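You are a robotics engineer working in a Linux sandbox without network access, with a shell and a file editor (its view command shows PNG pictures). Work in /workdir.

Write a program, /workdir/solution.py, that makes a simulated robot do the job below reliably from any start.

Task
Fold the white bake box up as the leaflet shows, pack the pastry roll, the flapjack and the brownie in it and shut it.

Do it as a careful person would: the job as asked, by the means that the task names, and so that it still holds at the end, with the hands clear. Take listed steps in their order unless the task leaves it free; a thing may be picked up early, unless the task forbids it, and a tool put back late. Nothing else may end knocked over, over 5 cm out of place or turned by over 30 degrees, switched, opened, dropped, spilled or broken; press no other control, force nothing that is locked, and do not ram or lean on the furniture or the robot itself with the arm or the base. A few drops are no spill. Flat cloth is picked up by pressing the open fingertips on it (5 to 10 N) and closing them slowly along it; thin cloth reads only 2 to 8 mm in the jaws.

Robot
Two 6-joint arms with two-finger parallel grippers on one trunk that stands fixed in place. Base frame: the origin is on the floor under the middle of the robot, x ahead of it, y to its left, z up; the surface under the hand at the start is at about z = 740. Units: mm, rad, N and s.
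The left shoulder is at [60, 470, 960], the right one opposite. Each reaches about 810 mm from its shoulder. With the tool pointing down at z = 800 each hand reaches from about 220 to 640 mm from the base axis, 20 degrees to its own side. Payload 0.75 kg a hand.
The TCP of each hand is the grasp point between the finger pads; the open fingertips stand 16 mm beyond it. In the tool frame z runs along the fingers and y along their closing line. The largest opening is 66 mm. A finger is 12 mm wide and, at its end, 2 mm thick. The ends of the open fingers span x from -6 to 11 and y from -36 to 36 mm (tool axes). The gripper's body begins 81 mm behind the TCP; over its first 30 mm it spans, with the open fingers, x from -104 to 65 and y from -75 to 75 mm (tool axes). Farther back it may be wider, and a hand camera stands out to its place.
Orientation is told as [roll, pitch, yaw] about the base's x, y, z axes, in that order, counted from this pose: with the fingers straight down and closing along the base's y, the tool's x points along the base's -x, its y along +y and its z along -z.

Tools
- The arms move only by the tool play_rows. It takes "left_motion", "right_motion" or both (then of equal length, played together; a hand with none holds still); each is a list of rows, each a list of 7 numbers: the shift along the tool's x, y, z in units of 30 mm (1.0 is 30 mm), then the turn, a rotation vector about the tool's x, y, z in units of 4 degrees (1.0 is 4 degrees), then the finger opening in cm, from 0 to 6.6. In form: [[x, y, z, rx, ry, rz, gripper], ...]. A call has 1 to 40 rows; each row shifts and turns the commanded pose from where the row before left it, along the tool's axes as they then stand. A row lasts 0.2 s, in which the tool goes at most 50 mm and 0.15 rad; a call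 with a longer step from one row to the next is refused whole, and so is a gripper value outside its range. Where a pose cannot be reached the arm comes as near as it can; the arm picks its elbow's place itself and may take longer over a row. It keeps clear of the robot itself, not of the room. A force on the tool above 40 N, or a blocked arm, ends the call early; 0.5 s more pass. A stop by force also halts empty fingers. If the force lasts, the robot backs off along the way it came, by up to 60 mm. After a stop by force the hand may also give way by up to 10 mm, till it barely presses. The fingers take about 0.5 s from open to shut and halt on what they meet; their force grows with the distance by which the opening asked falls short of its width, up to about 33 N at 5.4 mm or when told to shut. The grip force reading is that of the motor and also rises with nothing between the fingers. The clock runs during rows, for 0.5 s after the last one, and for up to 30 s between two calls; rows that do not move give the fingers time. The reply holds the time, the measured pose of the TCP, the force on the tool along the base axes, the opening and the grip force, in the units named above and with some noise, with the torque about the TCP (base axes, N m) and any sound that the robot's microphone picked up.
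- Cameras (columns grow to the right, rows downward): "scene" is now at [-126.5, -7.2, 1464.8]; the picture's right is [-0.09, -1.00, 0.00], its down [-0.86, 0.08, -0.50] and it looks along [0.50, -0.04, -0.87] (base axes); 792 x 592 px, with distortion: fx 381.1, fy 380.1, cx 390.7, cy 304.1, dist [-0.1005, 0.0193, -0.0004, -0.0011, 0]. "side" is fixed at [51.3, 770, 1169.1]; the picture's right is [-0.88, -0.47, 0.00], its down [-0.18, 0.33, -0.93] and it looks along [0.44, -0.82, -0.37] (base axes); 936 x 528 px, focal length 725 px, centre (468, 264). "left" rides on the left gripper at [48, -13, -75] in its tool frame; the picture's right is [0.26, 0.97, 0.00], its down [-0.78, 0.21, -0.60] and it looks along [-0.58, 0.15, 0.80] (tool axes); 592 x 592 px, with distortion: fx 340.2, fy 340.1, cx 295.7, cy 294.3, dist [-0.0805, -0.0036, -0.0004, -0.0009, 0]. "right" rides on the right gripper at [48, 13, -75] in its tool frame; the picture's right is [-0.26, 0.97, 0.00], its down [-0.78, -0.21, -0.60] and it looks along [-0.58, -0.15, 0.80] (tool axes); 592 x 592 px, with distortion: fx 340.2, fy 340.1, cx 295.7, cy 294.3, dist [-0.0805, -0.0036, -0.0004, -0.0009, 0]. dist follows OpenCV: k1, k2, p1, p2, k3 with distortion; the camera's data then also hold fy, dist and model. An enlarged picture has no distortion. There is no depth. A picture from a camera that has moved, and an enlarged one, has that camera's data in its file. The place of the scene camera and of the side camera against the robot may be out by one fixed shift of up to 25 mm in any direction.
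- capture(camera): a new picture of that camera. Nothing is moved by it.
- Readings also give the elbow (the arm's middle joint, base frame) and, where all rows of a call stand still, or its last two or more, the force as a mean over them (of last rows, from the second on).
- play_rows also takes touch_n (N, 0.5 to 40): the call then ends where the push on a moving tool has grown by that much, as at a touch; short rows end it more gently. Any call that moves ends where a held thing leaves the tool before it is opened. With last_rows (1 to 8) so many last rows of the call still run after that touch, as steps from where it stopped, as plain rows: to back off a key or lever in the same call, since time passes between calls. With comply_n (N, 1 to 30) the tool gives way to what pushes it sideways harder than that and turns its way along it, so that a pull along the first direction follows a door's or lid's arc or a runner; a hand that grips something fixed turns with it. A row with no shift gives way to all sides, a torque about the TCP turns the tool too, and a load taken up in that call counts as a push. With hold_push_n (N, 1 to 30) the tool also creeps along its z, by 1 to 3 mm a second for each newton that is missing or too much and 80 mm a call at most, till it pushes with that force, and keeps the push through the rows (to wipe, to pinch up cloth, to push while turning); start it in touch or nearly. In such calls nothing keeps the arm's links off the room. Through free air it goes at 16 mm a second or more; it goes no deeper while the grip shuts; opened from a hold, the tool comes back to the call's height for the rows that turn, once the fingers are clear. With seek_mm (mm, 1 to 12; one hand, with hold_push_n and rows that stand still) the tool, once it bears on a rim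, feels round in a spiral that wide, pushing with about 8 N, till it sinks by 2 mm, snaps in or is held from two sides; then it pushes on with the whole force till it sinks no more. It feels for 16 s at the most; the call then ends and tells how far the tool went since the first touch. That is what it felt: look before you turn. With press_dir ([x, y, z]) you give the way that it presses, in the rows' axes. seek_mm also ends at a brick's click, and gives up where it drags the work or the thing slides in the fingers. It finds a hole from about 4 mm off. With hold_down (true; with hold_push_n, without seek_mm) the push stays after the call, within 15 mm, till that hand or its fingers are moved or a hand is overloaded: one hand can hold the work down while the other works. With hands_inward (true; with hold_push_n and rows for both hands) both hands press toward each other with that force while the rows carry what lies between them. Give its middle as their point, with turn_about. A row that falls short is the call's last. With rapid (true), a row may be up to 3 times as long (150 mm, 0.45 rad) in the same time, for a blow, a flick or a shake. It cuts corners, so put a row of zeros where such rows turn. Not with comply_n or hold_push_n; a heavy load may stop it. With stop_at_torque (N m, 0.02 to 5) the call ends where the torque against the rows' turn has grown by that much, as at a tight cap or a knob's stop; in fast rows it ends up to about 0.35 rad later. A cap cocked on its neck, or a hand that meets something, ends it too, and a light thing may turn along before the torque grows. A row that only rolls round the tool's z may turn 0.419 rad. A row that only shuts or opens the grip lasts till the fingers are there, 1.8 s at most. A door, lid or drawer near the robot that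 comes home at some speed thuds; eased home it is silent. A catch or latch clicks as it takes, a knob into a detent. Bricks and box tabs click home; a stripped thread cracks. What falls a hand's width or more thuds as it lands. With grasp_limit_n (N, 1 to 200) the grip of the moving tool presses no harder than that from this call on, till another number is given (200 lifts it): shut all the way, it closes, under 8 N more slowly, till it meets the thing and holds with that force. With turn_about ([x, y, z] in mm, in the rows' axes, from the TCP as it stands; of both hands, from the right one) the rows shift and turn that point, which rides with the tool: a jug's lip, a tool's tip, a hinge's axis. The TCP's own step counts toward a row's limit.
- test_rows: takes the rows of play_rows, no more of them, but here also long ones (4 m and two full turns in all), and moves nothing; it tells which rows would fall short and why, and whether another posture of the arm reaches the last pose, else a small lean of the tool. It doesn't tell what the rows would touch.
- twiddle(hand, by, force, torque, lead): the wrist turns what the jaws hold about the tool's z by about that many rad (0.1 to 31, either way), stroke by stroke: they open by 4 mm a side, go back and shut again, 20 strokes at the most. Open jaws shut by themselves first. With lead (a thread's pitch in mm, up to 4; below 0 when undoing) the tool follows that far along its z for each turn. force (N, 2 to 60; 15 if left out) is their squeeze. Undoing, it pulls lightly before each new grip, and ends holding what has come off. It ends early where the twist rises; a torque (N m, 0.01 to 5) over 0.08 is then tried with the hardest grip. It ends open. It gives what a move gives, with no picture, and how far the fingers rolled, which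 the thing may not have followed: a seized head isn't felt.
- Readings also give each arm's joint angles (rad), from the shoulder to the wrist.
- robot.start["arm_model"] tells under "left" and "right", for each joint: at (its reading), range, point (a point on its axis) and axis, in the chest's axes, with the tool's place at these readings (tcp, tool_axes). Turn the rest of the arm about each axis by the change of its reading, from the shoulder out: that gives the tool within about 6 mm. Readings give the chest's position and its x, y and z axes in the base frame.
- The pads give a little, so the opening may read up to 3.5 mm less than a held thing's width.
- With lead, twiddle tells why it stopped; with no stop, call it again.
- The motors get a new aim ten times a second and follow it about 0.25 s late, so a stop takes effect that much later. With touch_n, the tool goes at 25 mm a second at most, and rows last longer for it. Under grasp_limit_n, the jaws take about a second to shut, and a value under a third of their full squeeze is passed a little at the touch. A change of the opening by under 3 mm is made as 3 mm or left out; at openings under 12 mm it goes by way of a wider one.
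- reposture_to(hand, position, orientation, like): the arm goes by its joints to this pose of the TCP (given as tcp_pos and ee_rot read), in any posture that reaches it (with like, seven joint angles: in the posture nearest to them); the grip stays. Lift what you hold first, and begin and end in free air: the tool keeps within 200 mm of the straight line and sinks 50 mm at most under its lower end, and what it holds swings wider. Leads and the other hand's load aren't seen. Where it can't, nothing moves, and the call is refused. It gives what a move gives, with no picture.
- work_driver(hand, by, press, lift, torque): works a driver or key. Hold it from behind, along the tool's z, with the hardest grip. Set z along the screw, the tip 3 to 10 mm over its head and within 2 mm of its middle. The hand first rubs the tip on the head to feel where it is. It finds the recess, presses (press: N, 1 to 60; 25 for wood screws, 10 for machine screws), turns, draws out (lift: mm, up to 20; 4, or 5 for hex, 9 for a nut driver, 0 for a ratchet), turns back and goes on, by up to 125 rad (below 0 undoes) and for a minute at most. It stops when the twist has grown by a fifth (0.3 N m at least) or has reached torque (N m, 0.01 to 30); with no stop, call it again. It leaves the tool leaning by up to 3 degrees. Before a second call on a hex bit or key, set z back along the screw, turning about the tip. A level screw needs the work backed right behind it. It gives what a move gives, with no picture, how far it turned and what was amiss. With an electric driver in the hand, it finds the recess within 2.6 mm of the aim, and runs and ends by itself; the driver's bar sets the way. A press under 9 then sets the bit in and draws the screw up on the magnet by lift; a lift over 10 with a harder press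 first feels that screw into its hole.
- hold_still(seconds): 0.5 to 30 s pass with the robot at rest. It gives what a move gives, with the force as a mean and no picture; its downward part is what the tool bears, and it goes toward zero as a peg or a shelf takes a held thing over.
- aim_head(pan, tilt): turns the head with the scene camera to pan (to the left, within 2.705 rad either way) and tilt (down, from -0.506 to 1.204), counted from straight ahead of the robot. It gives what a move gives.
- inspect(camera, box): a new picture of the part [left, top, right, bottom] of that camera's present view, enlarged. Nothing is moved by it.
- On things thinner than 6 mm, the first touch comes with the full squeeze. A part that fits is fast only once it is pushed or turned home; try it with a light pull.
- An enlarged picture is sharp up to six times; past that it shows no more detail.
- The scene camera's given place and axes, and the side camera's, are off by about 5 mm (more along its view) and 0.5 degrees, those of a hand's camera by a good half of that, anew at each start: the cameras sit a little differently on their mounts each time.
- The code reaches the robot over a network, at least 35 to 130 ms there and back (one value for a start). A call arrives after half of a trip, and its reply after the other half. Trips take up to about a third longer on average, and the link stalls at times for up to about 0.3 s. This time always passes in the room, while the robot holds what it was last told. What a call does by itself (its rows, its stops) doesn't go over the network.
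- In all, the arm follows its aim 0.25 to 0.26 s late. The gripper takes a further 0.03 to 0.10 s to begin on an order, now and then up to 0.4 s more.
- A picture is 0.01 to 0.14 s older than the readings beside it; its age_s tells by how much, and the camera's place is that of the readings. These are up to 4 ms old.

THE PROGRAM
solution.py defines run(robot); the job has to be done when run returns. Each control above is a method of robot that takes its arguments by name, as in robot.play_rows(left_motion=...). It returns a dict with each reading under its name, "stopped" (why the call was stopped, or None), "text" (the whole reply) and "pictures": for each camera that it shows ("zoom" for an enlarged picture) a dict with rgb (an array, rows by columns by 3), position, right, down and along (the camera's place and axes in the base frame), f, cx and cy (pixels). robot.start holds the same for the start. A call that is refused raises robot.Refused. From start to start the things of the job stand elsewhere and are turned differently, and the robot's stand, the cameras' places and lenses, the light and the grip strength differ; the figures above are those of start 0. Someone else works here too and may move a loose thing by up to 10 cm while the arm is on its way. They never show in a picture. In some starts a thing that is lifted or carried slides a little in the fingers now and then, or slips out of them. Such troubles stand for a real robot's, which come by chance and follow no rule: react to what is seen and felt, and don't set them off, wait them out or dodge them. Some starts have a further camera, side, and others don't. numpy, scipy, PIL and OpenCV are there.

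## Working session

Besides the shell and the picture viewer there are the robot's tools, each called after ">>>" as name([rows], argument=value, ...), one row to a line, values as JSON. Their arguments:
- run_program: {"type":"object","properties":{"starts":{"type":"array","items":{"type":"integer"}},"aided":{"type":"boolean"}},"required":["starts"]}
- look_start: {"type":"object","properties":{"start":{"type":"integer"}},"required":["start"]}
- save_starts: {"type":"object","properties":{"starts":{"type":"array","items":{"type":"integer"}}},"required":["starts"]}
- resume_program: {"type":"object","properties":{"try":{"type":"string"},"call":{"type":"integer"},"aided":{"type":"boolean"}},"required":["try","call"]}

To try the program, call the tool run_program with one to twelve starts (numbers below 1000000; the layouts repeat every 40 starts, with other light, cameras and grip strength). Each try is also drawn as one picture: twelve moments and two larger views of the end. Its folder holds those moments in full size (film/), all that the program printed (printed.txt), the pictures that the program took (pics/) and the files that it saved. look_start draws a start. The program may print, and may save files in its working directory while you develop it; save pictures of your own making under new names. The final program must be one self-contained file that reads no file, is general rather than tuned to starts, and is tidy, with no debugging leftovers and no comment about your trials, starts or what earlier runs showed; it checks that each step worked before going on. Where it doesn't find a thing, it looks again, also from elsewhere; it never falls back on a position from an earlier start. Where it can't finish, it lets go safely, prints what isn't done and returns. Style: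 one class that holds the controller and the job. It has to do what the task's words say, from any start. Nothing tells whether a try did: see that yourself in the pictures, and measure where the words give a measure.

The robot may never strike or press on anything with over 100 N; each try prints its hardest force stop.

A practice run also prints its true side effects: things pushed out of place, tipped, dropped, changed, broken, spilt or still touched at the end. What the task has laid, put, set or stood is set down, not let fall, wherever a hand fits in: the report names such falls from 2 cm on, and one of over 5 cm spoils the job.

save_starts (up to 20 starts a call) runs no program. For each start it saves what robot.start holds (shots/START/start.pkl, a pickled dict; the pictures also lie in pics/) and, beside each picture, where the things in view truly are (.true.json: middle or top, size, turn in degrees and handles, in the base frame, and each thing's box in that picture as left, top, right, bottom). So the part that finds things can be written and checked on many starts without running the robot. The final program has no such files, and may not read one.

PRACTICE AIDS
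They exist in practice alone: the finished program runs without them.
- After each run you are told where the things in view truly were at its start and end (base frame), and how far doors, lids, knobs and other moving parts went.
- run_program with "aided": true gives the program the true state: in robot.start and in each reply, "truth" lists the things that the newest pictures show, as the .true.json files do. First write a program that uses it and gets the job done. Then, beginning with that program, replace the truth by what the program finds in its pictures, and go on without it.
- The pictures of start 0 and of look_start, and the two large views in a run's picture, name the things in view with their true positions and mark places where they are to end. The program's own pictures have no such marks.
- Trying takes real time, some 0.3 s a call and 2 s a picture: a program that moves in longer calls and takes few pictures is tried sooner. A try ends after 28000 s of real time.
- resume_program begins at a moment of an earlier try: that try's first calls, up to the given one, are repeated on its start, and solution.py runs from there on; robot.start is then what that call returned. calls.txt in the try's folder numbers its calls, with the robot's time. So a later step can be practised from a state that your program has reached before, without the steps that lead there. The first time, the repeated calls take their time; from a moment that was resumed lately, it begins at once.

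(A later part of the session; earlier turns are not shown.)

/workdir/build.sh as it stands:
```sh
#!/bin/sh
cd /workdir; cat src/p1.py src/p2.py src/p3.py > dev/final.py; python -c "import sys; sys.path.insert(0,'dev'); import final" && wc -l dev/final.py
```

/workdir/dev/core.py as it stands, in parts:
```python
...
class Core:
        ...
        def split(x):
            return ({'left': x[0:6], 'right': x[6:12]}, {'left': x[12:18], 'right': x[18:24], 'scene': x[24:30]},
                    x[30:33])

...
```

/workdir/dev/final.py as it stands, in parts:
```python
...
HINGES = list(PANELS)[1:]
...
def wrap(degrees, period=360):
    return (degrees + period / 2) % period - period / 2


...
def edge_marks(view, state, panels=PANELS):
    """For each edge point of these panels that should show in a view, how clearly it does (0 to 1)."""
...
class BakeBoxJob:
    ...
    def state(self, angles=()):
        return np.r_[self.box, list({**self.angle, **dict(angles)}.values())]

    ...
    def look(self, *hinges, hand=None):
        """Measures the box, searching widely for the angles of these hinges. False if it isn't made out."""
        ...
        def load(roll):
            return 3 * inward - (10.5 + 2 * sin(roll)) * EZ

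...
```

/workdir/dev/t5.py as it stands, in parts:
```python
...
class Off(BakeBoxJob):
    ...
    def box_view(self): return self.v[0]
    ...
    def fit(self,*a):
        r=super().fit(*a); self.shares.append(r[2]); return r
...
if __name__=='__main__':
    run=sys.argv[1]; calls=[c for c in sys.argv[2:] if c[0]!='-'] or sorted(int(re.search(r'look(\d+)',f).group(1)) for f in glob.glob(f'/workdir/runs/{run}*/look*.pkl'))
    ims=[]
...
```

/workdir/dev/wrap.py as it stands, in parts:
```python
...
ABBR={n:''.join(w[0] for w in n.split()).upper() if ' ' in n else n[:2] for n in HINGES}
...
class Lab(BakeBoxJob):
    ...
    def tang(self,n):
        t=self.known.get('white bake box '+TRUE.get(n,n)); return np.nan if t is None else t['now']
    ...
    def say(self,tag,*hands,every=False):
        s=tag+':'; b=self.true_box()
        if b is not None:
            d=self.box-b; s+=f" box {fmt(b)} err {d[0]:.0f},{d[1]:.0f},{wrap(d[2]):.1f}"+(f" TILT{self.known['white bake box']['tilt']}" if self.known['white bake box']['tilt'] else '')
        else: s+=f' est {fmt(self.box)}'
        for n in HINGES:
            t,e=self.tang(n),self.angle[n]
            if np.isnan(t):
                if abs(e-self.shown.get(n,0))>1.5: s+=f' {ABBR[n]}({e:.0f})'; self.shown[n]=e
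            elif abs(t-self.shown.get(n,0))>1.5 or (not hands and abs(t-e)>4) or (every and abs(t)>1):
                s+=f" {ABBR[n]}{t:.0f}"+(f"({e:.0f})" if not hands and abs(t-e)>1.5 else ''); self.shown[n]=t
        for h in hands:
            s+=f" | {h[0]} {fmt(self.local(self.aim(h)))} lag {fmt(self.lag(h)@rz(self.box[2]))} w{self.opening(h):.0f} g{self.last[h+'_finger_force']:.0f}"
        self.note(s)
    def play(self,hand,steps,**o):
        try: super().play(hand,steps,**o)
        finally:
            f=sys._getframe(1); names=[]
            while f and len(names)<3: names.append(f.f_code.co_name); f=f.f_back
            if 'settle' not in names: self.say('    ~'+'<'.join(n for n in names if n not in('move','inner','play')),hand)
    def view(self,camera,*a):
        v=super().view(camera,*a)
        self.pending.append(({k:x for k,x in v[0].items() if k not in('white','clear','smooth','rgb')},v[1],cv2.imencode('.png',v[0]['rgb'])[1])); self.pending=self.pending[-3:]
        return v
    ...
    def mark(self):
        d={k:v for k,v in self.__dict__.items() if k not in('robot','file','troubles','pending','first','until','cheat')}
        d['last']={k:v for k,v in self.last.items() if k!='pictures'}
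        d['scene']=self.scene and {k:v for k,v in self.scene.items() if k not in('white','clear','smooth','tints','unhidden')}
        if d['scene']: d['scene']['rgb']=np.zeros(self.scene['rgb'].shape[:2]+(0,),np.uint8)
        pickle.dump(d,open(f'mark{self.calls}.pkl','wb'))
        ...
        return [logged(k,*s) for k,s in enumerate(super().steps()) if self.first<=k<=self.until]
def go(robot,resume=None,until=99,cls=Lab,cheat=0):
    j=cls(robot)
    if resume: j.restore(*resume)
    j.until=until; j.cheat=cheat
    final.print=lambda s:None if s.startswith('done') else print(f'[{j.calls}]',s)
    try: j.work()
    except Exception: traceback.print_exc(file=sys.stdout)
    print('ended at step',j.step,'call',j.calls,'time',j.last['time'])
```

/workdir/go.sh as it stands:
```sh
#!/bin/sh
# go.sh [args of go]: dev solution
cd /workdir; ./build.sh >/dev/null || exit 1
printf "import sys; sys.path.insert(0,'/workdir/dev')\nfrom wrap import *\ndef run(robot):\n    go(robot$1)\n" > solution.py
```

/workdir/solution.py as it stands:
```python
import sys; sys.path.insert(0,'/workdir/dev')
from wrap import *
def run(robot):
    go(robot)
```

```bash
cd /workdir && awk '$1>=98 && $1<=103' runs/065_start3/trace.txt; awk '$1>=533 && $1<=540' runs/065_start17/trace.txt;  awk '$1>=266 && $1<=270' runs/065_start3/trace.txt; grep -h '<>.*reach' runs/065*/log.txt | cut -c1-200 | sed 's/right hand out of reach, approached as far as the arm can//' | head -30
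```

```text
98 play r 10 q [0.789, 0.265, 2.478, -1.262, 0.119, -0.005] sent-q [1, 7, 8, -96, -4, 92] F 1,2,1 T [-0.29, -0.14, -0.12]
99 play r 6 q [0.763, 0.302, 2.421, -1.119, 0.119, -0.187] sent-q [-5, 0, -9, -37, -3, 39] F -9,-7,5 T [0.06, 0.01, 0.1]
101 play r 5 q [0.752, 0.3, 2.402, -0.935, 0.124, -0.38] sent-q [-83, 99, -306, 924, 482, -972] F -4,-5,8 T [0.33, -0.4, 0.18]
102 repo r 0 q [0.75, 0.3, 2.4, -0.922, 0.124, -0.394] sent-q [-81, 99, -304, 911, 482, -958] F -1,-2,8 T [-0.05, -0.39, -0.13]
103 repo l 0 q [-0.117, -0.251, 2.164, -0.0, 1.232, -0.122] sent-q [0, -9, -5, 0, -1, 0] F 0,-0,3 T [0.01, -0.01, 0.02]
534 play r 9 q [0.609, 0.182, 2.658, -1.481, 0.134, 0.537] sent-q [-4, 2, 2, 9, -2, -15] F 0,-1,2 T [-0.1, -0.08, 0.02]
535 play r 5 q [0.569, 0.194, 2.609, -1.293, 0.126, 0.3] sent-q [-2, -2, -4, -18, -1, 22] F -5,-5,8 T [0.12, -0.16, 0.16]
537 play r 4 q [0.555, 0.194, 2.583, -1.028, 0.133, 0.009] sent-q [-131, 65, -227, 1066, 322, -1150] F -1,-5,6 T [0.29, -0.44, 0.35]
538 repo r 0 q [0.554, 0.193, 2.584, -1.04, 0.132, 0.022] sent-q [-130, 67, -228, 1078, 323, -1163] F -6,-2,10 T [-0.12, -0.15, -0.09]
539 play r 20 q [0.261, 0.849, 1.581, 0.241, 1.559, -1.392] sent-q [-1, 6, -8, 0, 3, -3] F -9,-3,12 T [-0.14, -0.27, -0.02]
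268 play r 10 q [1.026, 0.287, 2.362, -0.88, 0.407, 0.194] sent-q [2, 34, 5, -78, -30, 85] F 0,1,6 T [-0.28, -0.04, -0.16]
269 repo r 0 q [1.026, 0.289, 2.362, -0.88, 0.407, 0.193] sent-q [2, 31, 6, -78, -29, 86] F -1,0,5 T [-0.04, -0.03, 0.04]
270 play r 7 q [0.97, 0.345, 2.329, -0.948, 0.368, 0.217] sent-q [0, -6, -12, 10, 1, -11] F -5,-9,4 T [0.28, 0.1, 0.09]
[515]   <> left hand out of reach, approached as far as the arm can: row 2 (row 2: the arm can't take that pose from this posture; short by 8.0 mm and 0.035 rad)
[517]   <> left hand out of reach, approached as far as the arm can: row 1 (row 1: the arm can't take that pose from this posture; short by 9.0 mm and 0.052 rad)
[556]   <> left hand out of reach, approached as far as the arm can: row 2 (row 2: the arm can't take that pose from this posture; short by 6.0 mm and 0.035 rad)
[558]   <> left hand out of reach, approached as far as the arm can: row 1 (row 1: the arm can't take that pose from this posture; short by 8.0 mm and 0.035 rad)
[609]   <> left hand out of reach, approached as far as the arm can: row 2 (row 2: the arm can't take that pose from this posture; short by 6.0 mm and 0.017 rad)
[445]   <> left hand out of reach, approached as far as the arm can: row 3 (row 3: the arm can't take that pose from this posture; short by 5.0 mm and 0.017 rad)
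[537]   <> : row 1 (row 1: the arm can't take that pose from this posture; short by 7.0 mm and 0.035 rad)
[101]   <> : row 1 (row 1: the arm can't take that pose from this posture; short by 5.0 mm and 0.052 rad)
[268]   <> : row 10 (row 10: the arm would meet the robot's body; short by 11.0 mm and 0.0 rad)
[299]   <> : row 9 (row 9: the arm would meet the robot's body; short by 13.0 mm and 0.0 rad)
[347]   <> : row 9 (row 9: the arm would meet the robot's body; short by 14.0 mm and 0.0 rad)
[395]   <> : row 9 (row 9: the arm would meet the robot's body; short by 12.0 mm and 0.0 rad)
[443]   <> : row 9 (row 9: the arm would meet the robot's body; short by 13.0 mm and 0.0 rad)
[491]   <> : row 9 (row 9: the arm would meet the robot's body; short by 13.0 mm and 0.0 rad)
[473]   <> left hand out of reach, approached as far as the arm can: row 3 (row 3: the arm can't take that pose from this posture; short by 5.0 mm and 0.017 rad)
[475]   <> left hand out of reach, approached as far as the arm can: row 1 (row 1: the arm can't take that pose from this posture; short by 7.0 mm and 0.017 rad)
[514]   <> left hand out of reach, approached as far as the arm can: row 2 (row 2: the arm can't take that pose from this posture; short by 3.0 mm and 0.087 rad)
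[568]   <> left hand out of reach, approached as far as the arm can: row 5 (row 5: the arm can't take that pose from this posture; short by 4.0 mm and 0.017 rad)
[570]   <> left hand out of reach, approached as far as the arm can: row 1 (row 1: the arm can't take that pose from this posture; short by 9.0 mm and 0.052 rad)
[572]   <> left hand out of reach, approached as far as the arm can: row 1 (row 1: the arm can't take that pose from this posture; short by 7.0 mm and 0.052 rad)
[574]   <> left hand out of reach, approached as far as the arm can: row 1 (row 1: the arm can't take that pose from this posture; short by 6.0 mm and 0.052 rad)
[576]   <> left hand out of reach, approached as far as the arm can: row 1 (row 1: the arm can't take that pose from this posture; short by 5.0 mm and 0.052 rad)
[578]   <> left hand out of reach, approached as far as the arm can: row 1 (row 1: the arm can't take that pose from this posture; short by 7.0 mm and 0.087 rad)
[580]   <> left hand out of reach, approached as far as the arm can: row 1 (row 1: the arm can't take that pose from this posture; short by 8.0 mm and 0.087 rad)
[582]   <> left hand out of reach, approached as far as the arm can: row 1 (row 1: the arm can't take that pose from this posture; short by 8.0 mm and 0.087 rad)
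```

```bash
cd /workdir && ./lg 065_start4 400 470 v | grep -v 'rise\|swing'
```

```text
[403] ~land<raise_front: | r -0,2,3 lag -0,-0,-1 w0 g26
[407] ~raise_front<logged: | l -30,187,16 lag 0,-0,-1 w0 g0
[411] ~raise_front<logged: fr5 | l -30,40,86 lag 1,0,4 w0 g0
[413] ~raise_front<logged: | l -30,131,78 lag -1,-1,1 w0 g0
[423] look fr .82/.90/.98: to19(27) in12(0)
[423] * try (raise_front)
[427] look r .97/.97: to19(29) in12(0)
[428] ~descend<land: | r 0,2,11 lag -4,-0,-0 w0 g26
[430] ~land<raise_front: | r -0,2,3 lag -1,-1,-0 w0 g26
[434] ~raise_front<logged: | l -30,185,24 lag -1,1,-1 w0 g0
[437] ~raise_front<logged: | l -30,40,86 lag 3,-1,2 w0 g0
[439] ~raise_front<logged: | l -30,131,78 lag -2,-3,-1 w0 g0
[449] look fr .82/.90/.98: to19(28) in12(0)
[449] * try (raise_front)
[453] look r .97/.98: to19(29) in12(0)
[454] ~descend<land: | r 0,2,11 lag -3,-1,-0 w0 g27
[458] ~land<raise_front: | r 0,2,3 lag -0,1,-0 w0 g26
[462] ~raise_front<logged: | l -30,183,27 lag 0,-0,1 w0 g0
[465] ~raise_front<logged: | l -30,40,86 lag 2,-2,2 w0 g0
[467] ~raise_front<logged: | l -30,131,78 lag -1,-2,1 w0 g0
```

```bash
cd /workdir && ./lg 065_start4 130 215 | tail -6; ./lg 065_start4 362 402 v | grep -v 'rise\|swing'; ls runs/065_start4/film runs/065_start4/pics | head -30; awk '$1>=404 && $1<=413' runs/065_start4/trace.txt
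```

```text
[204] left off [-1.1, -0.4, 0.5, 2.9, -0.6, 1.6] cam [1.8, -1.8, 1.5]
[204] scene -5,-6,-13: box 383,-233,0 err 2,-1,0.3
[204] = end: box 383,-233,0 err 2,-1,0.3 RS81 RFE-1 RBE-1
[204] === 6 fold up the other side t=478
[204] * try (crease)
[208] look LS r 1/1/1: box 383,-233,0 err 3,-1,0.2
[363] look to r .98/.98/.98:
[363] * try (crease)
[364] ~descend<land: | r -0,152,10 lag 1,-1,-2 w66 g0
[368] ~land<pry: | r 0,152,2 lag 1,-2,-2 w65 g0
[369] ~pry<act: | r -0,149,2 lag -0,-4,-1 w59 g6
[370] ~pry<act: to18 in5 | r -0,148,7 lag -0,-4,-1 w58 g8
[371] ~pry<act: to29 in12 | r -0,145,14 lag -1,-4,-1 w55 g5
[372] ~pry<act: to41 | r 0,140,19 lag -2,-2,-1 w50 g10
[373] ~pry<act: in27 | r -0,134,21 lag -2,-1,1 w49 g6
[375] ~pry<act: to22 in21 | r -0,141,13 lag -2,-1,0 w49 g6
[376] ~squeeze<pry: to19 in13 | r -0,141,13 lag -2,3,4 w65 g0
[377] ~pry<act: to17 | r -0,152,3 lag 0,0,1 w66 g0
[381] look to r .98/.98/.98: to17(28) in13(0)
[381] * try (place)
[385] look r .95/.95: to17(28) in13(0)
[386] ~descend<carry_box: | r -95,0,31 lag -0,-3,-1 w22 g0
[387] ~squeeze<carry_box: RS89 | r -95,0,31 lag -1,-4,-2 w2 g17
[388] ~carry_box<<lambda>: | r -88,19,31 lag -1,-2,-2 w2 g17
[389] ~squeeze<carry_box: RS82 | r -95,0,31 lag -2,-2,-2 w22 g0
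[394] look .98/.98: to17(28) in13(0)
[398] look r .97/.97: to17(29) in13(0)
[399] ~descend<land: | r 0,2,11 lag -0,2,1 w0 g26
runs/065_start4/film:
00_0s.png
01_40s.png
02_92s.png
03_145s.png
04_212s.png
05_298s.png
06_382s.png
07_533s.png
08_760s.png
09_947s.png
10_1120s.png
11_1293s.png

runs/065_start4/pics:
000_left.json
000_left.png
000_right.json
000_right.png
000_scene.json
000_scene.png
000_side.json
000_side.png
014_scene.json
014_scene.png
015_zoom.json
015_zoom.png
016_zoom.json
016_zoom.png
023_right.json
404 play l 35 q [0.461, 0.172, 1.861, -0.037, 0.829, -0.1] sent-q [1, -5, -13, 0, -5, -5] F -10,6,-1 T [0.13, 0.33, 0.04]
405 play l 35 q [1.009, 0.594, 1.565, -0.029, 0.415, -0.063] sent-q [2, -5, -10, 4, -12, -5] F -7,12,3 T [0.34, 0.16, -0.03]
406 play l 4 q [1.072, 0.645, 1.53, -0.027, 0.364, -0.057] sent-q [1, -9, -9, 3, -10, -8] F -6,13,4 T [0.31, 0.23, 0.07]
407 play l 3 q [1.074, 0.769, 1.53, -0.03, 0.249, -0.058] sent-q [0, -9, 0, 20, -21, -21] F -5,13,6 T [0.28, 0.18, 0.04]
408 play l 2 q [1.073, 0.762, 1.542, -0.008, 0.228, -0.079] sent-q [0, -49, 5, 5, -8, -1] F 7,-14,-8 T [0.12, 0.04, -0.05]
409 play l 2 q [1.075, 0.763, 1.547, -0.005, 0.241, -0.078] sent-q [-1, -5, 0, -1, -2, -1] F -1,1,4 T [-0.28, -0.21, -0.02]
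410 play l 2 q [1.074, 0.763, 1.547, 0.004, 0.225, -0.094] sent-q [-1, -6, -21, -14, -2, 14] F -8,10,4 T [0.33, 0.18, -0.03]
411 play l 26 q [1.175, 0.955, 1.063, -0.069, 0.162, -0.009] sent-q [1, -2, -25, 22, -1, -21] F -7,21,4 T [-0.13, -0.05, -0.04]
413 play l 9 q [1.121, 0.737, 1.429, -0.059, 0.198, -0.015] sent-q [-4, -52, 5, 14, -2, -16] F 8,-17,-7 T [-0.19, -0.05, 0.01]
```

```bash
cd /workdir && ./lg 065_start0 425 535 v | grep -v 'rise\|swing' | cut -c1-150; awk '$1>=478 && $1<=483' runs/065_start0/trace.txt
```

```text
[425] ~raise_front<logged: | l -30,188,15 lag -1,-1,-1 w0 g25
[429] ~raise_front<logged: fr81 to53 in8 | l -30,40,86 lag 3,-1,3 w0 g25
[431] ~raise_front<logged: fr47 to30 in2 | l -30,131,78 lag -1,1,-6 w0 g25
[441] look fr .96/.96/.97:
[441] = end: fr46 to30 in1 LS85 LFE90 LBE90 RS82 RFE90 RBE90
[441] === 10 lock the front wall t=1049
[441] * try (lock_front)
[441] * try (place)
[445] look r .97/.98:
[446] ~descend<carry_box: | r -96,0,31 lag -1,-0,0 w22 g0
[447] ~squeeze<carry_box: RS88 | r -96,0,31 lag -0,-1,-1 w2 g17
[448] ~carry_box<<lambda>: TILT1 | r -108,113,31 lag 1,1,1 w2 g16
[449] ~squeeze<carry_box: RS82 | r -96,0,31 lag 0,1,1 w22 g0
[454] look .97/.97:
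[458] look r .97/.97:
[459] ~descend<land: | r 0,-100,11 lag -0,0,2 w56 g0
[463] ~land<fold_over: | r 0,-100,3 lag 0,-1,2 w56 g0
[464] look fr to .96/.96/.96:
[467] ~fold_over<lock_front: | l -8,153,59 lag -2,3,-3 w54 g0
[471] ~fold_over<lock_front: | l -8,141,62 lag 4,3,-1 w54 g0
[472] ~fold_over<lock_front: TILT1 fr72 to34 | l -10,102,77 lag 2,1,2 w54 g0
[473] ~fold_over<lock_front: TILT1 fr91 to41 in4 LFE92 RFE95 | l -11,69,73 lag 2,2,2 w54 g0
[474] ~fold_over<lock_front: fr87 to56 in8 LFE90 RFE93 | l -12,69,60 lag 2,-1,5 w42 g0
[475] ~fold_over<lock_front: fr83 to72 in5 RFE95 | l -13,72,48 lag 2,-6,12 w25 g0
[476] ~fold_over<lock_front: | l -13,72,48 lag 2,-6,12 w25 g0
[477] ~fold_over<lock_front: fr75 to94 in11 LS90 LFE93 RS90 RFE97 | l -15,61,46 lag 5,-1,8 w52 g0
[478] ~fold_over<lock_front: fr85 to91 in4 LFE95 RFE101 | l -15,60,30 lag 5,-8,25 w45 g2
[479] ~fold_over<lock_front: fr91 to86 LFE102 RFE103 | l -15,62,22 lag 6,-9,33 w35 g4
[480] STOP stopped in row 1 (left hand): the force on the tool passed its limit at 43 N (the readings are from after the stop); the commanded pose is 
[482] ~fold_over<lock_front: fr89 in6 LS88 LFE98 RS88 RFE99 | l -9,55,56 lag 0,0,0 w33 g0
[482] TROUBLE stopped in row 1 (left hand): the force on the tool passed its limit at 43 N (the readings are from after the stop); the commanded pose 
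[484] ~squeeze<withdraw: fr86 LFE93 RFE95 | l -9,55,56 lag 1,-1,2 w43 g0
[491] ~squeeze<withdraw: | r -1,-102,5 lag 1,1,1 w66 g0
[496] look fr .97/.97/.91: fr65(50) to57(90) in1(90)
[496] * try (lock_front)
[500] look r .91/.91: fr65(50) to57(91) in1(91)
[501] ~descend<land: | r -0,-100,11 lag -4,-0,-2 w56 g0
[505] ~land<fold_over: | r 0,-100,3 lag 2,1,2 w56 g1
[506] look fr to .90/.90/.90: fr65(50) to57(92) in1(92)
[510] ~fold_over<lock_front: | l -8,103,62 lag 1,1,2 w53 g0
[514] ~fold_over<lock_front: fr45 to53 | l -8,96,52 lag 4,2,2 w53 g0
[515] <> left hand out of reach, approached as far as the arm can: row 2 (row 2: the arm can't take that pose from this posture; short by 8.0 mm and 0
[516] ~fold_over<lock_front: fr48 to48 | l -8,88,44 lag 0,0,0 w53 g0
[517] <> left hand out of reach, approached as far as the arm can: row 1 (row 1: the arm can't take that pose from this posture; short by 9.0 mm and 0
[518] ~fold_over<lock_front: | l -9,90,38 lag 0,0,0 w53 g0
[519] ~fold_over<lock_front: TILT3 fr63 to46 ba3 | l -12,69,60 lag 3,4,-7 w42 g0
[520] ~fold_over<lock_front: fr55 to37 in-1 ba-0 | l -13,72,48 lag -4,12,-24 w26 g0
[521] ~fold_over<lock_front: fr51 to42 | l -13,72,48 lag -4,14,-27 w27 g2
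[522] ~fold_over<lock_front: TILT2 fr68 to45 ba2 | l -15,61,46 lag -1,4,-12 w52 g1
[523] ~fold_over<lock_front: fr76 ba-0 | l -15,60,30 lag -1,3,-9 w45 g2
[524] ~fold_over<lock_front: fr81 to40 | l -15,62,22 lag 0,-0,2 w37 g10
[525] ~fold_over<lock_front: in-4 | l -15,63,19 lag 1,0,6 w33 g17
[526] ~fold_over<lock_front: fr91 to12 in-8 LFE104 RFE96 | l -15,71,15 lag 5,1,16 w2 g32
[528] ~fold_over<lock_front: in-6 LFE98 RFE94 | l -15,71,15 lag 4,1,16 w2 g33
[529] ~fold_over<lock_front: fr64 to55 in4 LFE90 RFE90 | l -15,71,15 lag 5,-0,4 w46 g6
478 play l 2 q [1.148, 0.979, 0.862, -0.363, 1.118, 1.31] sent-q [1, 45, 9, 18, -5, 10] F -1,2,26 T [0.96, 0.26, 0.22]
479 play l 2 q [1.148, 0.981, 0.86, -0.365, 1.119, 1.311] sent-q [-1, 50, 26, 16, -26, 17] F 0,-5,33 T [1.12, 0.31, 0.23]
480 play l 1 q [1.148, 0.979, 0.862, -0.37, 1.127, 1.311] sent-q [-3, 45, 29, 17, -45, 22] F -2,3,3 T [0.13, 0.11, 0.06]
481 repo l 0 q [1.148, 0.978, 0.863, -0.372, 1.125, 1.312] sent-q [-3, 46, 27, 19, -43, 21] F -6,14,6 T [-0.34, -0.04, -0.12]
482 repo r 0 q [0.435, 0.492, 2.107, 0.949, 0.502, 1.267] sent-q [3, 36, 1, -22, -9, 10] F -1,-1,9 T [-0.13, -0.12, 0.02]
483 repo l 0 q [1.149, 0.979, 0.863, -0.373, 1.127, 1.312] sent-q [0, 0, 0, 2, 0, -1] F -3,10,8 T [-0.27, -0.02, -0.11]
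```

```bash
cd /workdir && ./lg 065_start39 440 530 v | grep -v 'rise\|swing' | cut -c1-150; awk '$1>=470 && $1<=483' runs/065_start39/trace.txt
```

```text
[442] look fr .95/.87/.87: fr50(55) in11(0)
[442] = end: fr50(55) to22 in11(0) LS83 LFE90 LBE89 RS83 RFE90 RBE90
[442] === 10 lock the front wall t=1036
[442] * try (lock_front)
[442] * try (place)
[446] look r .92/.91: fr50(55) in11(0)
[447] ~descend<carry_box: | r -95,0,31 lag -2,-2,-0 w22 g0
[448] ~squeeze<carry_box: RS89 | r -95,0,31 lag -2,-2,-2 w2 g16
[449] ~carry_box<<lambda>: TILT1 | r -101,120,31 lag -0,-2,0 w2 g16
[450] ~squeeze<carry_box: RS83 | r -95,0,31 lag -0,-1,-1 w22 g0
[455] look .96/.97: to22(28) in11(0)
[459] look r .96/.97: to22(30) in11(0)
[460] ~descend<land: | r 0,-100,11 lag -3,-0,-1 w56 g0
[464] ~land<fold_over: | r -0,-100,3 lag 2,1,1 w57 g1
[465] look fr to .97/.98/.98: to22(32) in11(0)
[468] ~fold_over<lock_front: | l -8,149,62 lag -1,3,-3 w54 g0
[472] ~fold_over<lock_front: | l -8,137,64 lag 0,2,-2 w54 g0
[473] <> left hand out of reach, approached as far as the arm can: row 3 (row 3: the arm can't take that pose from this posture; short by 5.0 mm and 0
[474] ~fold_over<lock_front: fr62 | l -6,122,67 lag 0,0,0 w54 g0
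[475] <> left hand out of reach, approached as far as the arm can: row 1 (row 1: the arm can't take that pose from this posture; short by 7.0 mm and 0
[476] ~fold_over<lock_front: | l -7,123,62 lag 0,0,0 w54 g0
[477] ~fold_over<lock_front: fr94 to46 in18 LFE121 RFE132 | l -12,69,60 lag 4,8,-3 w42 g0
[478] ~fold_over<lock_front: to51 in20 LFE108 RFE118 | l -13,72,48 lag 4,-1,9 w26 g1
[479] ~fold_over<lock_front: to53 | l -13,72,48 lag 4,-1,9 w27 g3
[480] STOP stopped in row 3 (left hand): the force on the tool passed its limit at 40 N (the readings are from after the stop); the commanded pose is 
[482] ~fold_over<lock_front: to58 LFE114 RFE112 | l -7,74,55 lag -0,-0,-0 w41 g0
[482] TROUBLE stopped in row 3 (left hand): the force on the tool passed its limit at 40 N (the readings are from after the stop); the commanded pose 
[484] ~squeeze<withdraw: | l -7,74,55 lag 1,1,-0 w51 g0
[491] ~squeeze<withdraw: | r 2,-99,4 lag -0,-0,0 w66 g0
[496] look fr .95/.95/.91: fr86(62) to38(89) in13(89)
[496] * try (lock_front)
[500] look r .90/.90: fr86(62) to38(89) in13(89)
[501] ~descend<land: | r -0,-100,11 lag -5,-3,-2 w56 g0
[504] ~land<fold_over: | r -0,-100,3 lag -1,-0,1 w56 g0
[505] look fr to .88/.88/.90: fr86(62) to38(98) in13(89)
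[509] ~fold_over<lock_front: TILT3 fr-3 to89 in28 ba3 | l -8,84,59 lag 1,-4,19 w52 g0
[513] ~fold_over<lock_front: TILT3 to106 | l -8,80,47 lag 1,-13,23 w51 g0
[514] <> left hand out of reach, approached as far as the arm can: row 2 (row 2: the arm can't take that pose from this posture; short by 3.0 mm and 0
[515] ~fold_over<lock_front: TILT3 fr-1 to108 | l -7,63,67 lag 0,0,0 w52 g0
[516] ~fold_over<lock_front: TILT3 to130 LS82 | l -11,61,28 lag 6,-12,17 w51 g0
[517] ~fold_over<lock_front: TILT3 to104 in20 | l -12,69,60 lag 6,3,3 w44 g0
[518] ~fold_over<lock_front: TILT3 fr-4 to74 in17 | l -13,72,48 lag 4,6,-8 w25 g0
[519] ~fold_over<lock_front: TILT3 | l -13,72,48 lag 3,5,-8 w25 g0
[520] ~fold_over<lock_front: TILT2 fr6 in14 | l -15,61,46 lag 11,14,-20 w52 g0
[521] ~fold_over<lock_front: TILT3 fr-3 to87 in17 | l -15,60,30 lag 11,9,-7 w44 g0
[522] ~fold_over<lock_front: TILT3 to92 in20 | l -15,62,22 lag 12,5,-1 w34 g0
[523] ~fold_over<lock_front: TILT3 to96 | l -15,63,19 lag 12,3,2 w27 g0
[524] ~fold_over<lock_front: fr17 to68 in12 ba-0 RFE88 | l -15,71,15 lag 2,7,-9 w0 g26
[526] ~fold_over<lock_front: RS90 RFE82 | l -15,71,15 lag 8,9,-8 w0 g25
[527] ~fold_over<lock_front: RS83 | l -15,71,15 lag 2,-1,-5 w44 g0
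470 play l 2 q [0.888, 0.529, 1.955, 2.098, 0.253, -1.333] sent-q [0, -6, -4, 2, 11, -7] F -3,4,5 T [0.26, -0.1, 0.11]
471 play l 2 q [0.888, 0.526, 1.961, 2.07, 0.262, -1.332] sent-q [0, -46, 5, 8, 2, -8] F 6,-10,-8 T [0.22, -0.04, 0.23]
472 play l 2 q [0.906, 0.541, 1.922, 2.044, 0.225, -1.264] sent-q [2, -5, -12, -21, -3, 17] F -6,8,6 T [-0.27, 0.13, -0.14]
473 play l 5 q [0.956, 0.55, 1.822, 1.194, 0.115, -0.374] sent-q [61, 18, -139, -1203, 114, 1237] F -4,8,8 T [-0.03, 0.31, -0.16]
474 repo l 0 q [0.956, 0.555, 1.82, 1.187, 0.115, -0.374] sent-q [61, 13, -137, -1196, 114, 1237] F -2,3,3 T [-0.03, -0.07, 0.14]
475 play l 7 q [0.96, 0.558, 1.812, 0.922, 0.116, -0.091] sent-q [140, 133, -416, -1250, 439, 1313] F -6,8,6 T [-0.02, -0.01, 0.09]
476 repo l 0 q [0.96, 0.564, 1.81, 0.925, 0.117, -0.101] sent-q [140, 126, -414, -1253, 438, 1323] F 0,0,3 T [-0.06, 0.01, 0.07]
477 play l 7 q [1.09, 0.719, 1.422, -0.339, 0.53, 1.234] sent-q [12, 3, -17, -4, 0, 6] F -6,19,7 T [-0.37, 0.02, -0.08]
478 play l 2 q [1.094, 0.72, 1.437, -0.362, 0.478, 1.27] sent-q [6, 44, 18, 4, 8, -9] F 1,-0,26 T [-0.36, 0.15, -0.05]
479 play l 1 q [1.094, 0.72, 1.438, -0.362, 0.474, 1.271] sent-q [7, 53, 20, 5, 13, -10] F 3,-1,27 T [-0.41, 0.15, 0.03]
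480 play l 5 q [1.117, 0.764, 1.321, -0.403, 0.673, 1.306] sent-q [69, 254, -486, -31, 519, -17] F 4,-9,3 T [0.07, 0.04, 0.0]
481 repo l 0 q [1.115, 0.763, 1.325, -0.403, 0.668, 1.306] sent-q [70, 255, -491, -31, 525, -18] F -2,4,7 T [-0.31, -0.01, -0.12]
482 repo r 0 q [0.49, 0.502, 2.093, 0.84, 0.492, 1.223] sent-q [0, 28, 9, -9, -12, -1] F -2,-1,6 T [0.14, 0.03, 0.0]
483 repo l 0 q [1.115, 0.763, 1.325, -0.403, 0.668, 1.307] sent-q [1, 1, -5, 0, 5, -1] F -1,2,9 T [-0.06, 0.06, -0.03]
```

```bash
cd /workdir && for s in 0 17 39; do echo "== $s"; ./lg 065_start$s 340 440 v | grep -i 'pry.*\(to\|in\)[0-9]\|raise_front.*fr[0-9]' | cut -c1-100; done; ./lg 065_start17 440 500 v | grep 'fold_over\|seat\|heard\|look' | cut -c1-130; grep -h "wall top turns\|inner wall turns" runs/065_start17/*.txt | head -3
```

```text
== 0
[372] ~pry<act: to6 in5 | r 0,151,7 lag -3,-5,-2 w62 g7
[373] ~pry<act: to15 in14 | r 0,147,14 lag -2,-5,-1 w61 g8
[374] ~pry<act: to28 | r 0,144,19 lag -2,-4,-0 w58 g5
[376] ~pry<act: to18 in4 | r 0,147,11 lag -3,-3,-1 w59 g8
[377] ~squeeze<pry: to13 in1 | r 0,147,11 lag -3,-1,-0 w66 g0
[389] ~pry<act: to18 in4 | r 0,147,6 lag -2,-4,-1 w56 g6
[390] ~pry<act: to29 in12 | r -0,144,13 lag -2,-4,-1 w55 g5
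[391] ~pry<act: to42 in13 | r -0,140,19 lag -2,-3,-0 w52 g6
[392] ~pry<act: to54 | r 0,135,22 lag -1,-1,0 w50 g6
[394] ~pry<act: to36 in6 | r -0,142,14 lag -2,-1,-0 w50 g6
[395] ~squeeze<pry: to28 in0 | r -0,142,14 lag -2,4,3 w65 g0
[429] ~raise_front<logged: fr81 to53 in8 | l -30,40,86 lag 3,-1,3 w0 g25
[431] ~raise_front<logged: fr47 to30 in2 | l -30,131,78 lag -1,1,-6 w0 g25
== 17
[358] ~pry<act: to6 in5 | r -0,149,7 lag -2,-3,-2 w60 g7
[359] ~pry<act: to15 in14 | r -0,146,14 lag -3,-3,-1 w58 g8
[360] ~pry<act: to27 | r -0,143,19 lag -2,-3,-0 w56 g5
[362] ~pry<act: to17 in5 | r 0,147,11 lag -3,-2,-2 w57 g7
[363] ~squeeze<pry: to12 in1 | r 0,147,11 lag -2,1,-0 w65 g0
[374] ~pry<act: to18 in5 | r -0,147,6 lag -2,-3,-2 w57 g6
[375] ~pry<act: to28 in12 | r -0,144,13 lag -2,-2,-1 w55 g7
[376] ~pry<act: to42 in14 | r -0,140,19 lag -2,-2,-1 w53 g5
[377] ~pry<act: to55 | r 0,135,23 lag -1,-0,-0 w51 g8
[379] ~pry<act: to35 in6 | r 0,142,14 lag -2,0,-0 w50 g7
[380] ~squeeze<pry: to29 in0 | r 0,142,14 lag -2,4,2 w64 g0
[402] ~raise_front<logged: fr85 to47 in7 | l -30,40,86 lag 3,0,3 w0 g0
[404] ~raise_front<logged: fr48 to30 in2 | l -30,131,78 lag 1,-1,-1 w0 g0
== 39
[343] ~pry<act: to6 in5 | r 0,149,7 lag -1,-4,-1 w60 g7
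[344] ~pry<act: to15 in14 | r 0,147,14 lag -1,-3,-1 w58 g6
[345] ~pry<act: to6 in-1 | r 0,143,19 lag -2,-6,-3 w48 g0
[357] ~pry<act: to12 in3 | r -0,149,7 lag -1,-3,-2 w60 g7
[358] ~pry<act: to22 in10 | r -0,146,14 lag -1,-2,-1 w58 g6
[359] ~pry<act: to9 in-0 | r 0,143,19 lag -3,-5,-3 w50 g0
[360] ~pry<act: to6 | r 0,143,10 lag -1,-4,-2 w47 g0
[371] ~pry<act: to14 in3 | r 0,149,7 lag -2,-3,-1 w59 g5
[372] ~pry<act: to25 in10 | r 0,146,14 lag -3,-3,-1 w58 g6
[373] ~pry<act: to33 in13 | r 0,143,19 lag -3,-2,-1 w54 g4
[375] ~pry<act: to19 in8 | r 0,144,11 lag -4,-2,-1 w52 g9
[376] ~squeeze<pry: to12 in0 | r 0,144,11 lag -4,2,1 w65 g0
[404] ~pry<act: to19 in3 | r 0,148,7 lag -1,-3,-2 w57 g6
[405] ~pry<act: to30 in10 | r 0,145,13 lag -2,-2,-1 w56 g6
[406] ~pry<act: to40 in12 | r 0,141,19 lag -3,-3,-1 w51 g7
[407] ~pry<act: to43 in24 | r 0,135,22 lag -3,-1,1 w50 g6
[409] ~pry<act: to24 in17 | r 0,142,14 lag -2,-1,-0 w50 g6
[410] ~squeeze<pry: to21 in10 | r -0,142,14 lag -3,5,2 w65 g0
[430] ~raise_front<logged: fr88 to34 in17 | l -30,40,86 lag 3,0,4 w0 g17
[432] ~raise_front<logged: fr50 to22 in11 | l -30,131,78 lag -0,2,-2 w0 g17
[440] ~fold_over<lock_front: | l -8,152,60 lag 1,2,-0 w54 g0
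[444] ~fold_over<lock_front: | l -8,140,63 lag 2,0,0 w54 g0
[446] ~fold_over<lock_front: fr61 | l -8,122,67 lag 0,0,0 w54 g0
[447] ~fold_over<lock_front: TILT3 fr91 to43 in5 ba3 LFE95 RFE95 | l -11,70,73 lag 2,1,2 w54 g0
[448] ~fold_over<lock_front: to52 in8 ba0 RFE97 | l -12,69,60 lag 2,-3,5 w42 g1
[449] ~fold_over<lock_front: fr79 to92 in14 LS90 LFE89 RS90 RFE90 | l -13,72,48 lag 2,0,1 w27 g1
[450] ~fold_over<lock_front: | l -13,72,48 lag 1,0,0 w28 g3
[451] ~fold_over<lock_front: fr87 LFE94 RFE99 | l -15,61,46 lag 4,2,1 w51 g0
[452] ~fold_over<lock_front: in19 | l -15,60,30 lag 4,-3,14 w43 g0
[453] ~fold_over<lock_front: fr88 to97 in51 LFE90 RFE90 | l -15,62,22 lag 1,0,-1 w34 g1
[454] ~fold_over<lock_front: in59 | l -15,63,19 lag -0,0,-4 w28 g2
[455] ~fold_over<lock_front: to71 in109 LS88 RS88 | l -15,71,15 lag -0,-0,2 w8 g20
[457] ~fold_over<lock_front: to74 in106 | l -15,71,15 lag 0,-0,2 w8 g21
[458] ~fold_over<lock_front: in104 | l -15,71,15 lag 1,7,-9 w45 g0
[459] ~rise<fold_over: | l -15,71,120 lag 4,1,1 w45 g0
[468] look fr .95/.95/.95: to76(89) in102(89)
[473] look r .94/.94: to76(89) in102(89)
[476] <> heard: click, click
[476] ~land<seat_front: to81 in98 | r 0,69,55 lag 0,-1,-2 w0 g26
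[477] ~push<seat_front: | r 0,69,55 lag 0,-1,-2 w0 g26
[478] ~push<seat_front: fr90 to88 in91 | r 0,69,55 lag 0,-2,-3 w0 g26
[479] ~push<seat_front: | r 0,69,55 lag 0,-2,-4 w0 g26
[485] look .95/.94:
[489] look r .94/.94:
[498] look .97/.97:
```

```bash
cd /workdir && python - <<'E'
s=open('dev/wrap.py').read()
s=s.replace("""    def view(self,camera,*a):
""","""    fine=()
    def move(self,hand,*points,**o):
        if len(points)>2 and sys._getframe(1).f_code.co_name in self.fine:
            for p in points: super().move(hand,p,**o)
        else: super().move(hand,*points,**o)
    def view(self,camera,*a):
""")
s=s.replace("'first','until','cheat')","'first','until','cheat','fine')").replace("cls=Lab,cheat=0):","cls=Lab,cheat=0,fine=()):").replace("j.cheat=cheat","j.cheat=cheat; j.fine=fine")
# separate memory of shown angles for looks
s=s.replace("""        for n in HINGES:
            t,e=self.tang(n),self.angle[n]
            if np.isnan(t):
                if abs(e-self.shown.get(n,0))>1.5: s+=f' {ABBR[n]}({e:.0f})'; self.shown[n]=e
            elif abs(t-self.shown.get(n,0))>1.5 or (not hands and abs(t-e)>4) or (every and abs(t)>1):
                s+=f" {ABBR[n]}{t:.0f}"+(f"({e:.0f})" if not hands and abs(t-e)>1.5 else ''); self.shown[n]=t
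""","""        for n in HINGES:
            t,e,k=self.tang(n),self.angle[n],(n if hands else n+'*')
            if np.isnan(t):
                if abs(e-self.shown.get(k,0))>1.5: s+=f' {ABBR[n]}({e:.0f})'; self.shown[k]=e
            elif abs(t-self.shown.get(k,0))>1.5 or (not hands and abs(t-e)>4) or (every and abs(t)>1):
                s+=f" {ABBR[n]}{t:.0f}"+(f"({e:.0f})" if not hands and abs(t-e)>1.5 else ''); self.shown[n]=self.shown[k]=t
""")
s=s.replace("while f and len(names)<3","while f and len(names)<4").replace("""'<'.join(n for n in names if n not in('move','inner','play'))""","""'<'.join([n for n in names if n not in('move','inner','play','logged','act','<lambda>','insist','lock_front')][:2])""")
open('dev/wrap.py','w').write(s)
E
ls runs/065_start4/mark*; ./go.sh ",('065_start4',423),until=9,fine=('raise_front',)"; sed -i 's/^def run(robot):/Lab.insist=lambda s,d,a,t=4:a()\ndef run(robot):/' solution.py; cat solution.py
```

```text
runs/065_start4/mark0.pkl
runs/065_start4/mark108.pkl
runs/065_start4/mark11.pkl
runs/065_start4/mark120.pkl
runs/065_start4/mark133.pkl
runs/065_start4/mark204.pkl
runs/065_start4/mark224.pkl
runs/065_start4/mark242.pkl
runs/065_start4/mark254.pkl
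runs/065_start4/mark289.pkl
runs/065_start4/mark306.pkl
runs/065_start4/mark326.pkl
runs/065_start4/mark343.pkl
runs/065_start4/mark363.pkl
runs/065_start4/mark381.pkl
runs/065_start4/mark41.pkl
runs/065_start4/mark423.pkl
runs/065_start4/mark449.pkl
runs/065_start4/mark477.pkl
runs/065_start4/mark57.pkl
runs/065_start4/mark70.pkl
runs/065_start4/mark90.pkl
import sys; sys.path.insert(0,'/workdir/dev')
from wrap import *
Lab.insist=lambda s,d,a,t=4:a()
def run(robot):
    go(robot,('065_start4',423),until=9,fine=('raise_front',))
```

>>> resume_program(try="065_start4", call=423, aided=true)

```text
start 4: the program ran to its end; ended at 1213 s after 79 calls; force stops 0; side effects: none; picture: runs/066_start4/film.png
truly, at the start (base frame, mm): white bake box middle [480.0, -137.0, 741.0], turned -173.0 degrees; pastry roll middle [571.0, 193.0, 758.0], turned -68.0 degrees; white bake box inside top [480.0, -139.0, 743.0], turned -173.0 degrees; flapjack middle [500.0, 169.0, 755.0], turned -77.0 degrees; brownie middle [426.0, 145.0, 756.0], turned -64.0 degrees; white bake box right side middle [364.0, -151.0, 741.0], turned to 0.0 degrees (shut 90.0, open 0.0); white bake box right back ear middle [376.0, -250.0, 741.0], turned to 0.0 degrees (shut 90.0, open 0.0); white bake box back wall middle [492.0, -236.0, 741.0], turned to -0.0 degrees (shut 90.0, open 0.0); white bake box right front ear middle [352.0, -52.0, 741.0], turned to -0.0 degrees (shut 90.0, open 0.0); white bake box right lid wing middle [398.0, -346.0, 741.0], turned to 0.0 degrees (shut 90.0, open 0.0); white bake box front wall middle [468.0, -38.0, 741.0], turned to -0.0 degrees (shut 90.0, open 0.0); white bake box wall top middle [465.0, -9.0, 741.0], turned to -0.0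 degrees (shut 90.0, open 0.0); white bake box lid middle [503.0, -330.0, 741.0], turned to 0.0 degrees (shut 90.0, open 0.0); white bake box inner wall middle [462.0, 19.0, 741.0], turned to -0.0 degrees (shut 90.0, open 0.0); baking sheet middle [500.0, 169.0, 744.0], turned -72.0 degrees; white bake box left side middle [597.0, -123.0, 741.0], turned to 0.0 degrees (shut 90.0, open 0.0)
truly, at the end (base frame, mm): white bake box middle [384.0, -235.0, 741.0], turned 180.0 degrees; pastry roll middle [571.0, 193.0, 758.0], turned -68.0 degrees; white bake box inside top [384.0, -236.0, 743.0], turned 180.0 degrees; flapjack middle [500.0, 169.0, 755.0], turned -77.0 degrees; brownie middle [426.0, 145.0, 756.0], turned -64.0 degrees; white bake box lid flap middle [381.0, -519.0, 741.0], turned to 0.0 degrees (shut 90.0, open 0.0); white bake box right lid wing middle [276.0, -431.0, 742.0], turned to 0.2 degrees (shut 90.0, open 0.0); white bake box lid middle [382.0, -429.0, 742.0], turned to -0.0 degrees (shut 90.0, open 0.0); white bake box left lid wing middle [489.0, -433.0, 742.0], turned to 0.1 degrees (shut 90.0, open 0.0); white bake box right back ear middle [316.0, -305.0, 771.0], turned to 89.7 degrees (shut 90.0, open 0.0); orange t-shirt middle [584.0, 454.0, 775.0], its own corners (two of the hem, then the upper outer ends) [[644.0, 478.0, 741.0], [593.0, 431.0, 741.0], [478.0, 465.0, 741.0], [560.0, 493.0, 741.0]], the middle of its top edge [568.0, 475.0, 817.0], 17% lying open; white bake box back wall middle [383.0, -334.0, 742.0], turned to 0.0 degrees (shut 90.0, open 0.0); white bake box left back ear middle [448.0, -306.0, 769.0], turned to 89.6 degrees (shut 90.0, open 0.0); white bake box right side middle [289.0, -234.0, 767.0], turned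 to 81.8 degrees (shut 90.0, open 0.0); white bake box left side middle [477.0, -235.0, 767.0], turned to 85.4 degrees (shut 90.0, open 0.0); baking sheet middle [500.0, 169.0, 744.0], turned -72.0 degrees
truly, parts that move: white bake box right side turns from 90 (shut) to 0 (open) degrees: 0 at the start, 0 to 137.9 on the way, 81.8 at the end; white bake box right back ear turns from 90 (shut) to 0 (open) degrees: 0 at the start, -4.8 to 152.3 on the way, 89.7 at the end; white bake box back wall turns from 90 (shut) to 0 (open) degrees: -0 at the start, -0.8 to 0.9 on the way, 0 at the end; white bake box right front ear turns from 90 (shut) to 0 (open) degrees: -0 at the start, -4.7 to 152.6 on the way, 90 at the end; white bake box right lid wing turns from 90 (shut) to 0 (open) degrees: 0 at the start, 0 to 0.2 on the way, 0.2 at the end; white bake box front wall turns from 90 (shut) to 0 (open) degrees: -0 at the start, -3.8 to 84.3 on the way, 46.9 at the end; white bake box wall top turns from 90 (shut) to 0 (open) degrees: -0 at the start, -0.4 to 42.8 on the way, 21.8 at the end; white bake box lid turns from 90 (shut) to 0 (open) degrees: 0 at the start, -0.2 to 0.2 on the way, -0 at the end
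ended at step 10 call 502 time 1213.3
```

```bash
cd /workdir; ./lg 066 0 2000 v | grep -v 'rise\|swing'
```

```text
[423] === 9 raise the front wall t=1025
[427] look r .96/.96: fr5 to19(29) in12(0) LS86 LFE89 LBE90 RS82 RFE90 RBE90
[428] ~descend<carry_box: | r -95,0,31 lag -1,-0,1 w22 g0
[429] ~squeeze<carry_box: RS89 | r -95,0,31 lag -0,-1,-1 w2 g17
[430] ~carry_box: | r -90,-1,31 lag -0,-1,-1 w2 g17
[431] ~squeeze<carry_box: RS82 | r -95,0,31 lag -0,-2,-1 w22 g0
[436] look .98/.98: to18(29) in12(0)
[441] look to r .98/.98/.98: to18(29) in12(0)
[442] ~descend<land: | r 0,148,10 lag -2,-0,1 w66 g0
[446] ~land<pry: fr0 | r 0,148,2 lag 1,-2,-2 w66 g0
[447] ~pry: to22 in15 | r -0,144,2 lag 0,-3,-1 w52 g1
[448] ~squeeze<pry: | r -0,144,2 lag 0,-3,-1 w66 g0
[449] ~pry: fr3 | r 0,148,3 lag 1,-0,1 w66 g0
[453] look to r .98/.98/.98: to21(33) in14(0)
[457] look r .96/.95: to21(33) in14(0)
[458] ~descend<carry_box: | r -96,-0,31 lag 5,0,-1 w22 g0
[459] ~squeeze<carry_box: RS89 | r -96,-0,31 lag 5,0,-1 w2 g17
[460] ~carry_box: | r -91,2,31 lag 1,-1,-2 w2 g18
[461] ~squeeze<carry_box: RS82 | r -96,-0,31 lag 1,-1,-2 w22 g0
[466] look .98/.98: to21(33) in14(0)
[470] look r .96/.96: to21(33) in14(0)
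[471] ~descend<land: | r -0,2,11 lag -0,-2,-0 w0 g26
[475] ~land<raise_front: | r 0,2,3 lag -0,0,-0 w0 g26
[479] ~raise_front: | l -30,182,27 lag 1,0,1 w0 g0
[483] ~raise_front: fr0 to29 in20 | l -30,166,30 lag 2,2,1 w0 g0
[484] ~raise_front: fr10 to36 in24 | l -30,151,50 lag 2,1,0 w0 g0
[485] ~raise_front: fr27 to37 | l -30,132,69 lag 3,-0,3 w0 g0
[486] ~raise_front: fr31 to42 in27 | l -30,112,81 lag 4,3,0 w0 g0
[487] ~raise_front: fr44 | l -30,92,89 lag 4,1,1 w0 g0
[488] ~raise_front: fr58 | l -30,70,91 lag 4,1,2 w0 g0
[489] ~raise_front: fr75 to39 in24 | l -30,50,89 lag 5,0,4 w0 g0
[490] ~raise_front: fr82 | l -30,40,86 lag 4,0,5 w0 g0
[492] ~raise_front: fr47 to22 in14 | l -30,131,78 lag 0,-2,1 w0 g0
[502] look fr .98/.98/.98: fr47 to22(29) in14(0)
[502] = end: fr47 to22(29) in14(0) LS85 LFE89 LBE90 RS82 RFE90 RBE90
```

```bash
cd /workdir && cat > dev/t7.py <<'E'
import sys; sys.path.insert(0,'/workdir/dev')
from t5 import *
import itertools
cases=[]
for f in sorted(glob.glob('/workdir/runs/0[56][0-9]_*/look*.pkl')):
    d=pickle.load(open(f,'rb'))
    T=dict(zip(HINGES,d['true'][3:]))
    if 'front' in d['hinges'] and T['front']>30 and not d['hand'] and d['before'][2+INDEX['inner']]>60 and not np.isnan(T['top']): cases.append((f.split('/')[-2],int(re.search(r'look(\d+)',f).group(1))))
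G=[dict(front=f,top=t,inner=i) for f in (50,58,66,74,82,90) for t,i in ((25,0),(40,5),(55,10),(65,20),(65,40),(65,60),(70,80),(80,100))]
for run,c in cases[-14:]:
    d,views=load(run,c); j=Off(d,views); j.park=lambda h:None; T=dict(zip(HINGES,d['true'][3:]))
    t=time.time(); view=j.box_view(); j.doubt.update(dict.fromkeys(G[0],4.))
    R=[]
    for g in G:
        st,vs,sh=j.fit([view],j.state(g),6); m=edge_marks(vs[0],st); m2=edge_marks(vs[0],st,('front','top','inner'))
        R.append((sh,(m-0.5).sum(),(m2-0.5).sum(),[round(st[2+INDEX[n]]) for n in g]))
    print(run,c,'true',[round(T[n]) for n in G[0]],'| share',max(R)[3],'| all',max(R,key=lambda r:r[1])[3],'| own',max(R,key=lambda r:r[2])[3],f'{time.time()-t:.0f}s')
E
python dev/t7.py
```

```text
057_start7 611 true [37, 37, 67] | share [90, 80, 100] | all [45, 63, 18] | own [45, 63, 18] 4s
060_start7 573 true [52, 33, 70] | share [50, 64, 39] | all [52, 70, 24] | own [52, 70, 24] 4s
061_start7 572 true [90, 79, 100] | share [89, 70, 80] | all [89, 70, 80] | own [89, 70, 80] 3s
062_start7 563 true [90, 80, 99] | share [89, 66, 41] | all [89, 66, 41] | own [89, 66, 41] 3s
065_start0 496 true [65, 57, 1] | share [50, 42, 7] | all [50, 42, 7] | own [50, 42, 7] 4s
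065_start0 506 true [65, 57, 1] | share [50, 42, 7] | all [50, 42, 7] | own [53, 39, 5] 4s
065_start0 539 true [52, 38, 1] | share [50, 39, 4] | all [50, 39, 4] | own [50, 39, 4] 4s
065_start0 548 true [52, 38, 1] | share [49, 39, 4] | all [49, 39, 4] | own [50, 39, 4] 4s
065_start0 580 true [52, 31, 1] | share [52, 28, 3] | all [52, 28, 3] | own [52, 28, 3] 4s
065_start0 603 true [51, 31, 1] | share [52, 28, 3] | all [53, 27, 2] | own [53, 27, 2] 4s
065_start0 632 true [63, 22, 1] | share [51, 24, -1] | all [51, 24, -1] | own [51, 24, -1] 4s
065_start17 468 true [90, 76, 102] | share [89, 70, 80] | all [89, 70, 80] | own [89, 70, 80] 4s
065_start39 496 true [86, 38, 13] | share [53, 38, 4] | all [51, 40, 5] | own [53, 38, 4] 3s
065_start39 505 true [86, 38, 13] | share [52, 38, 4] | all [51, 40, 5] | own [52, 38, 4] 4s
```

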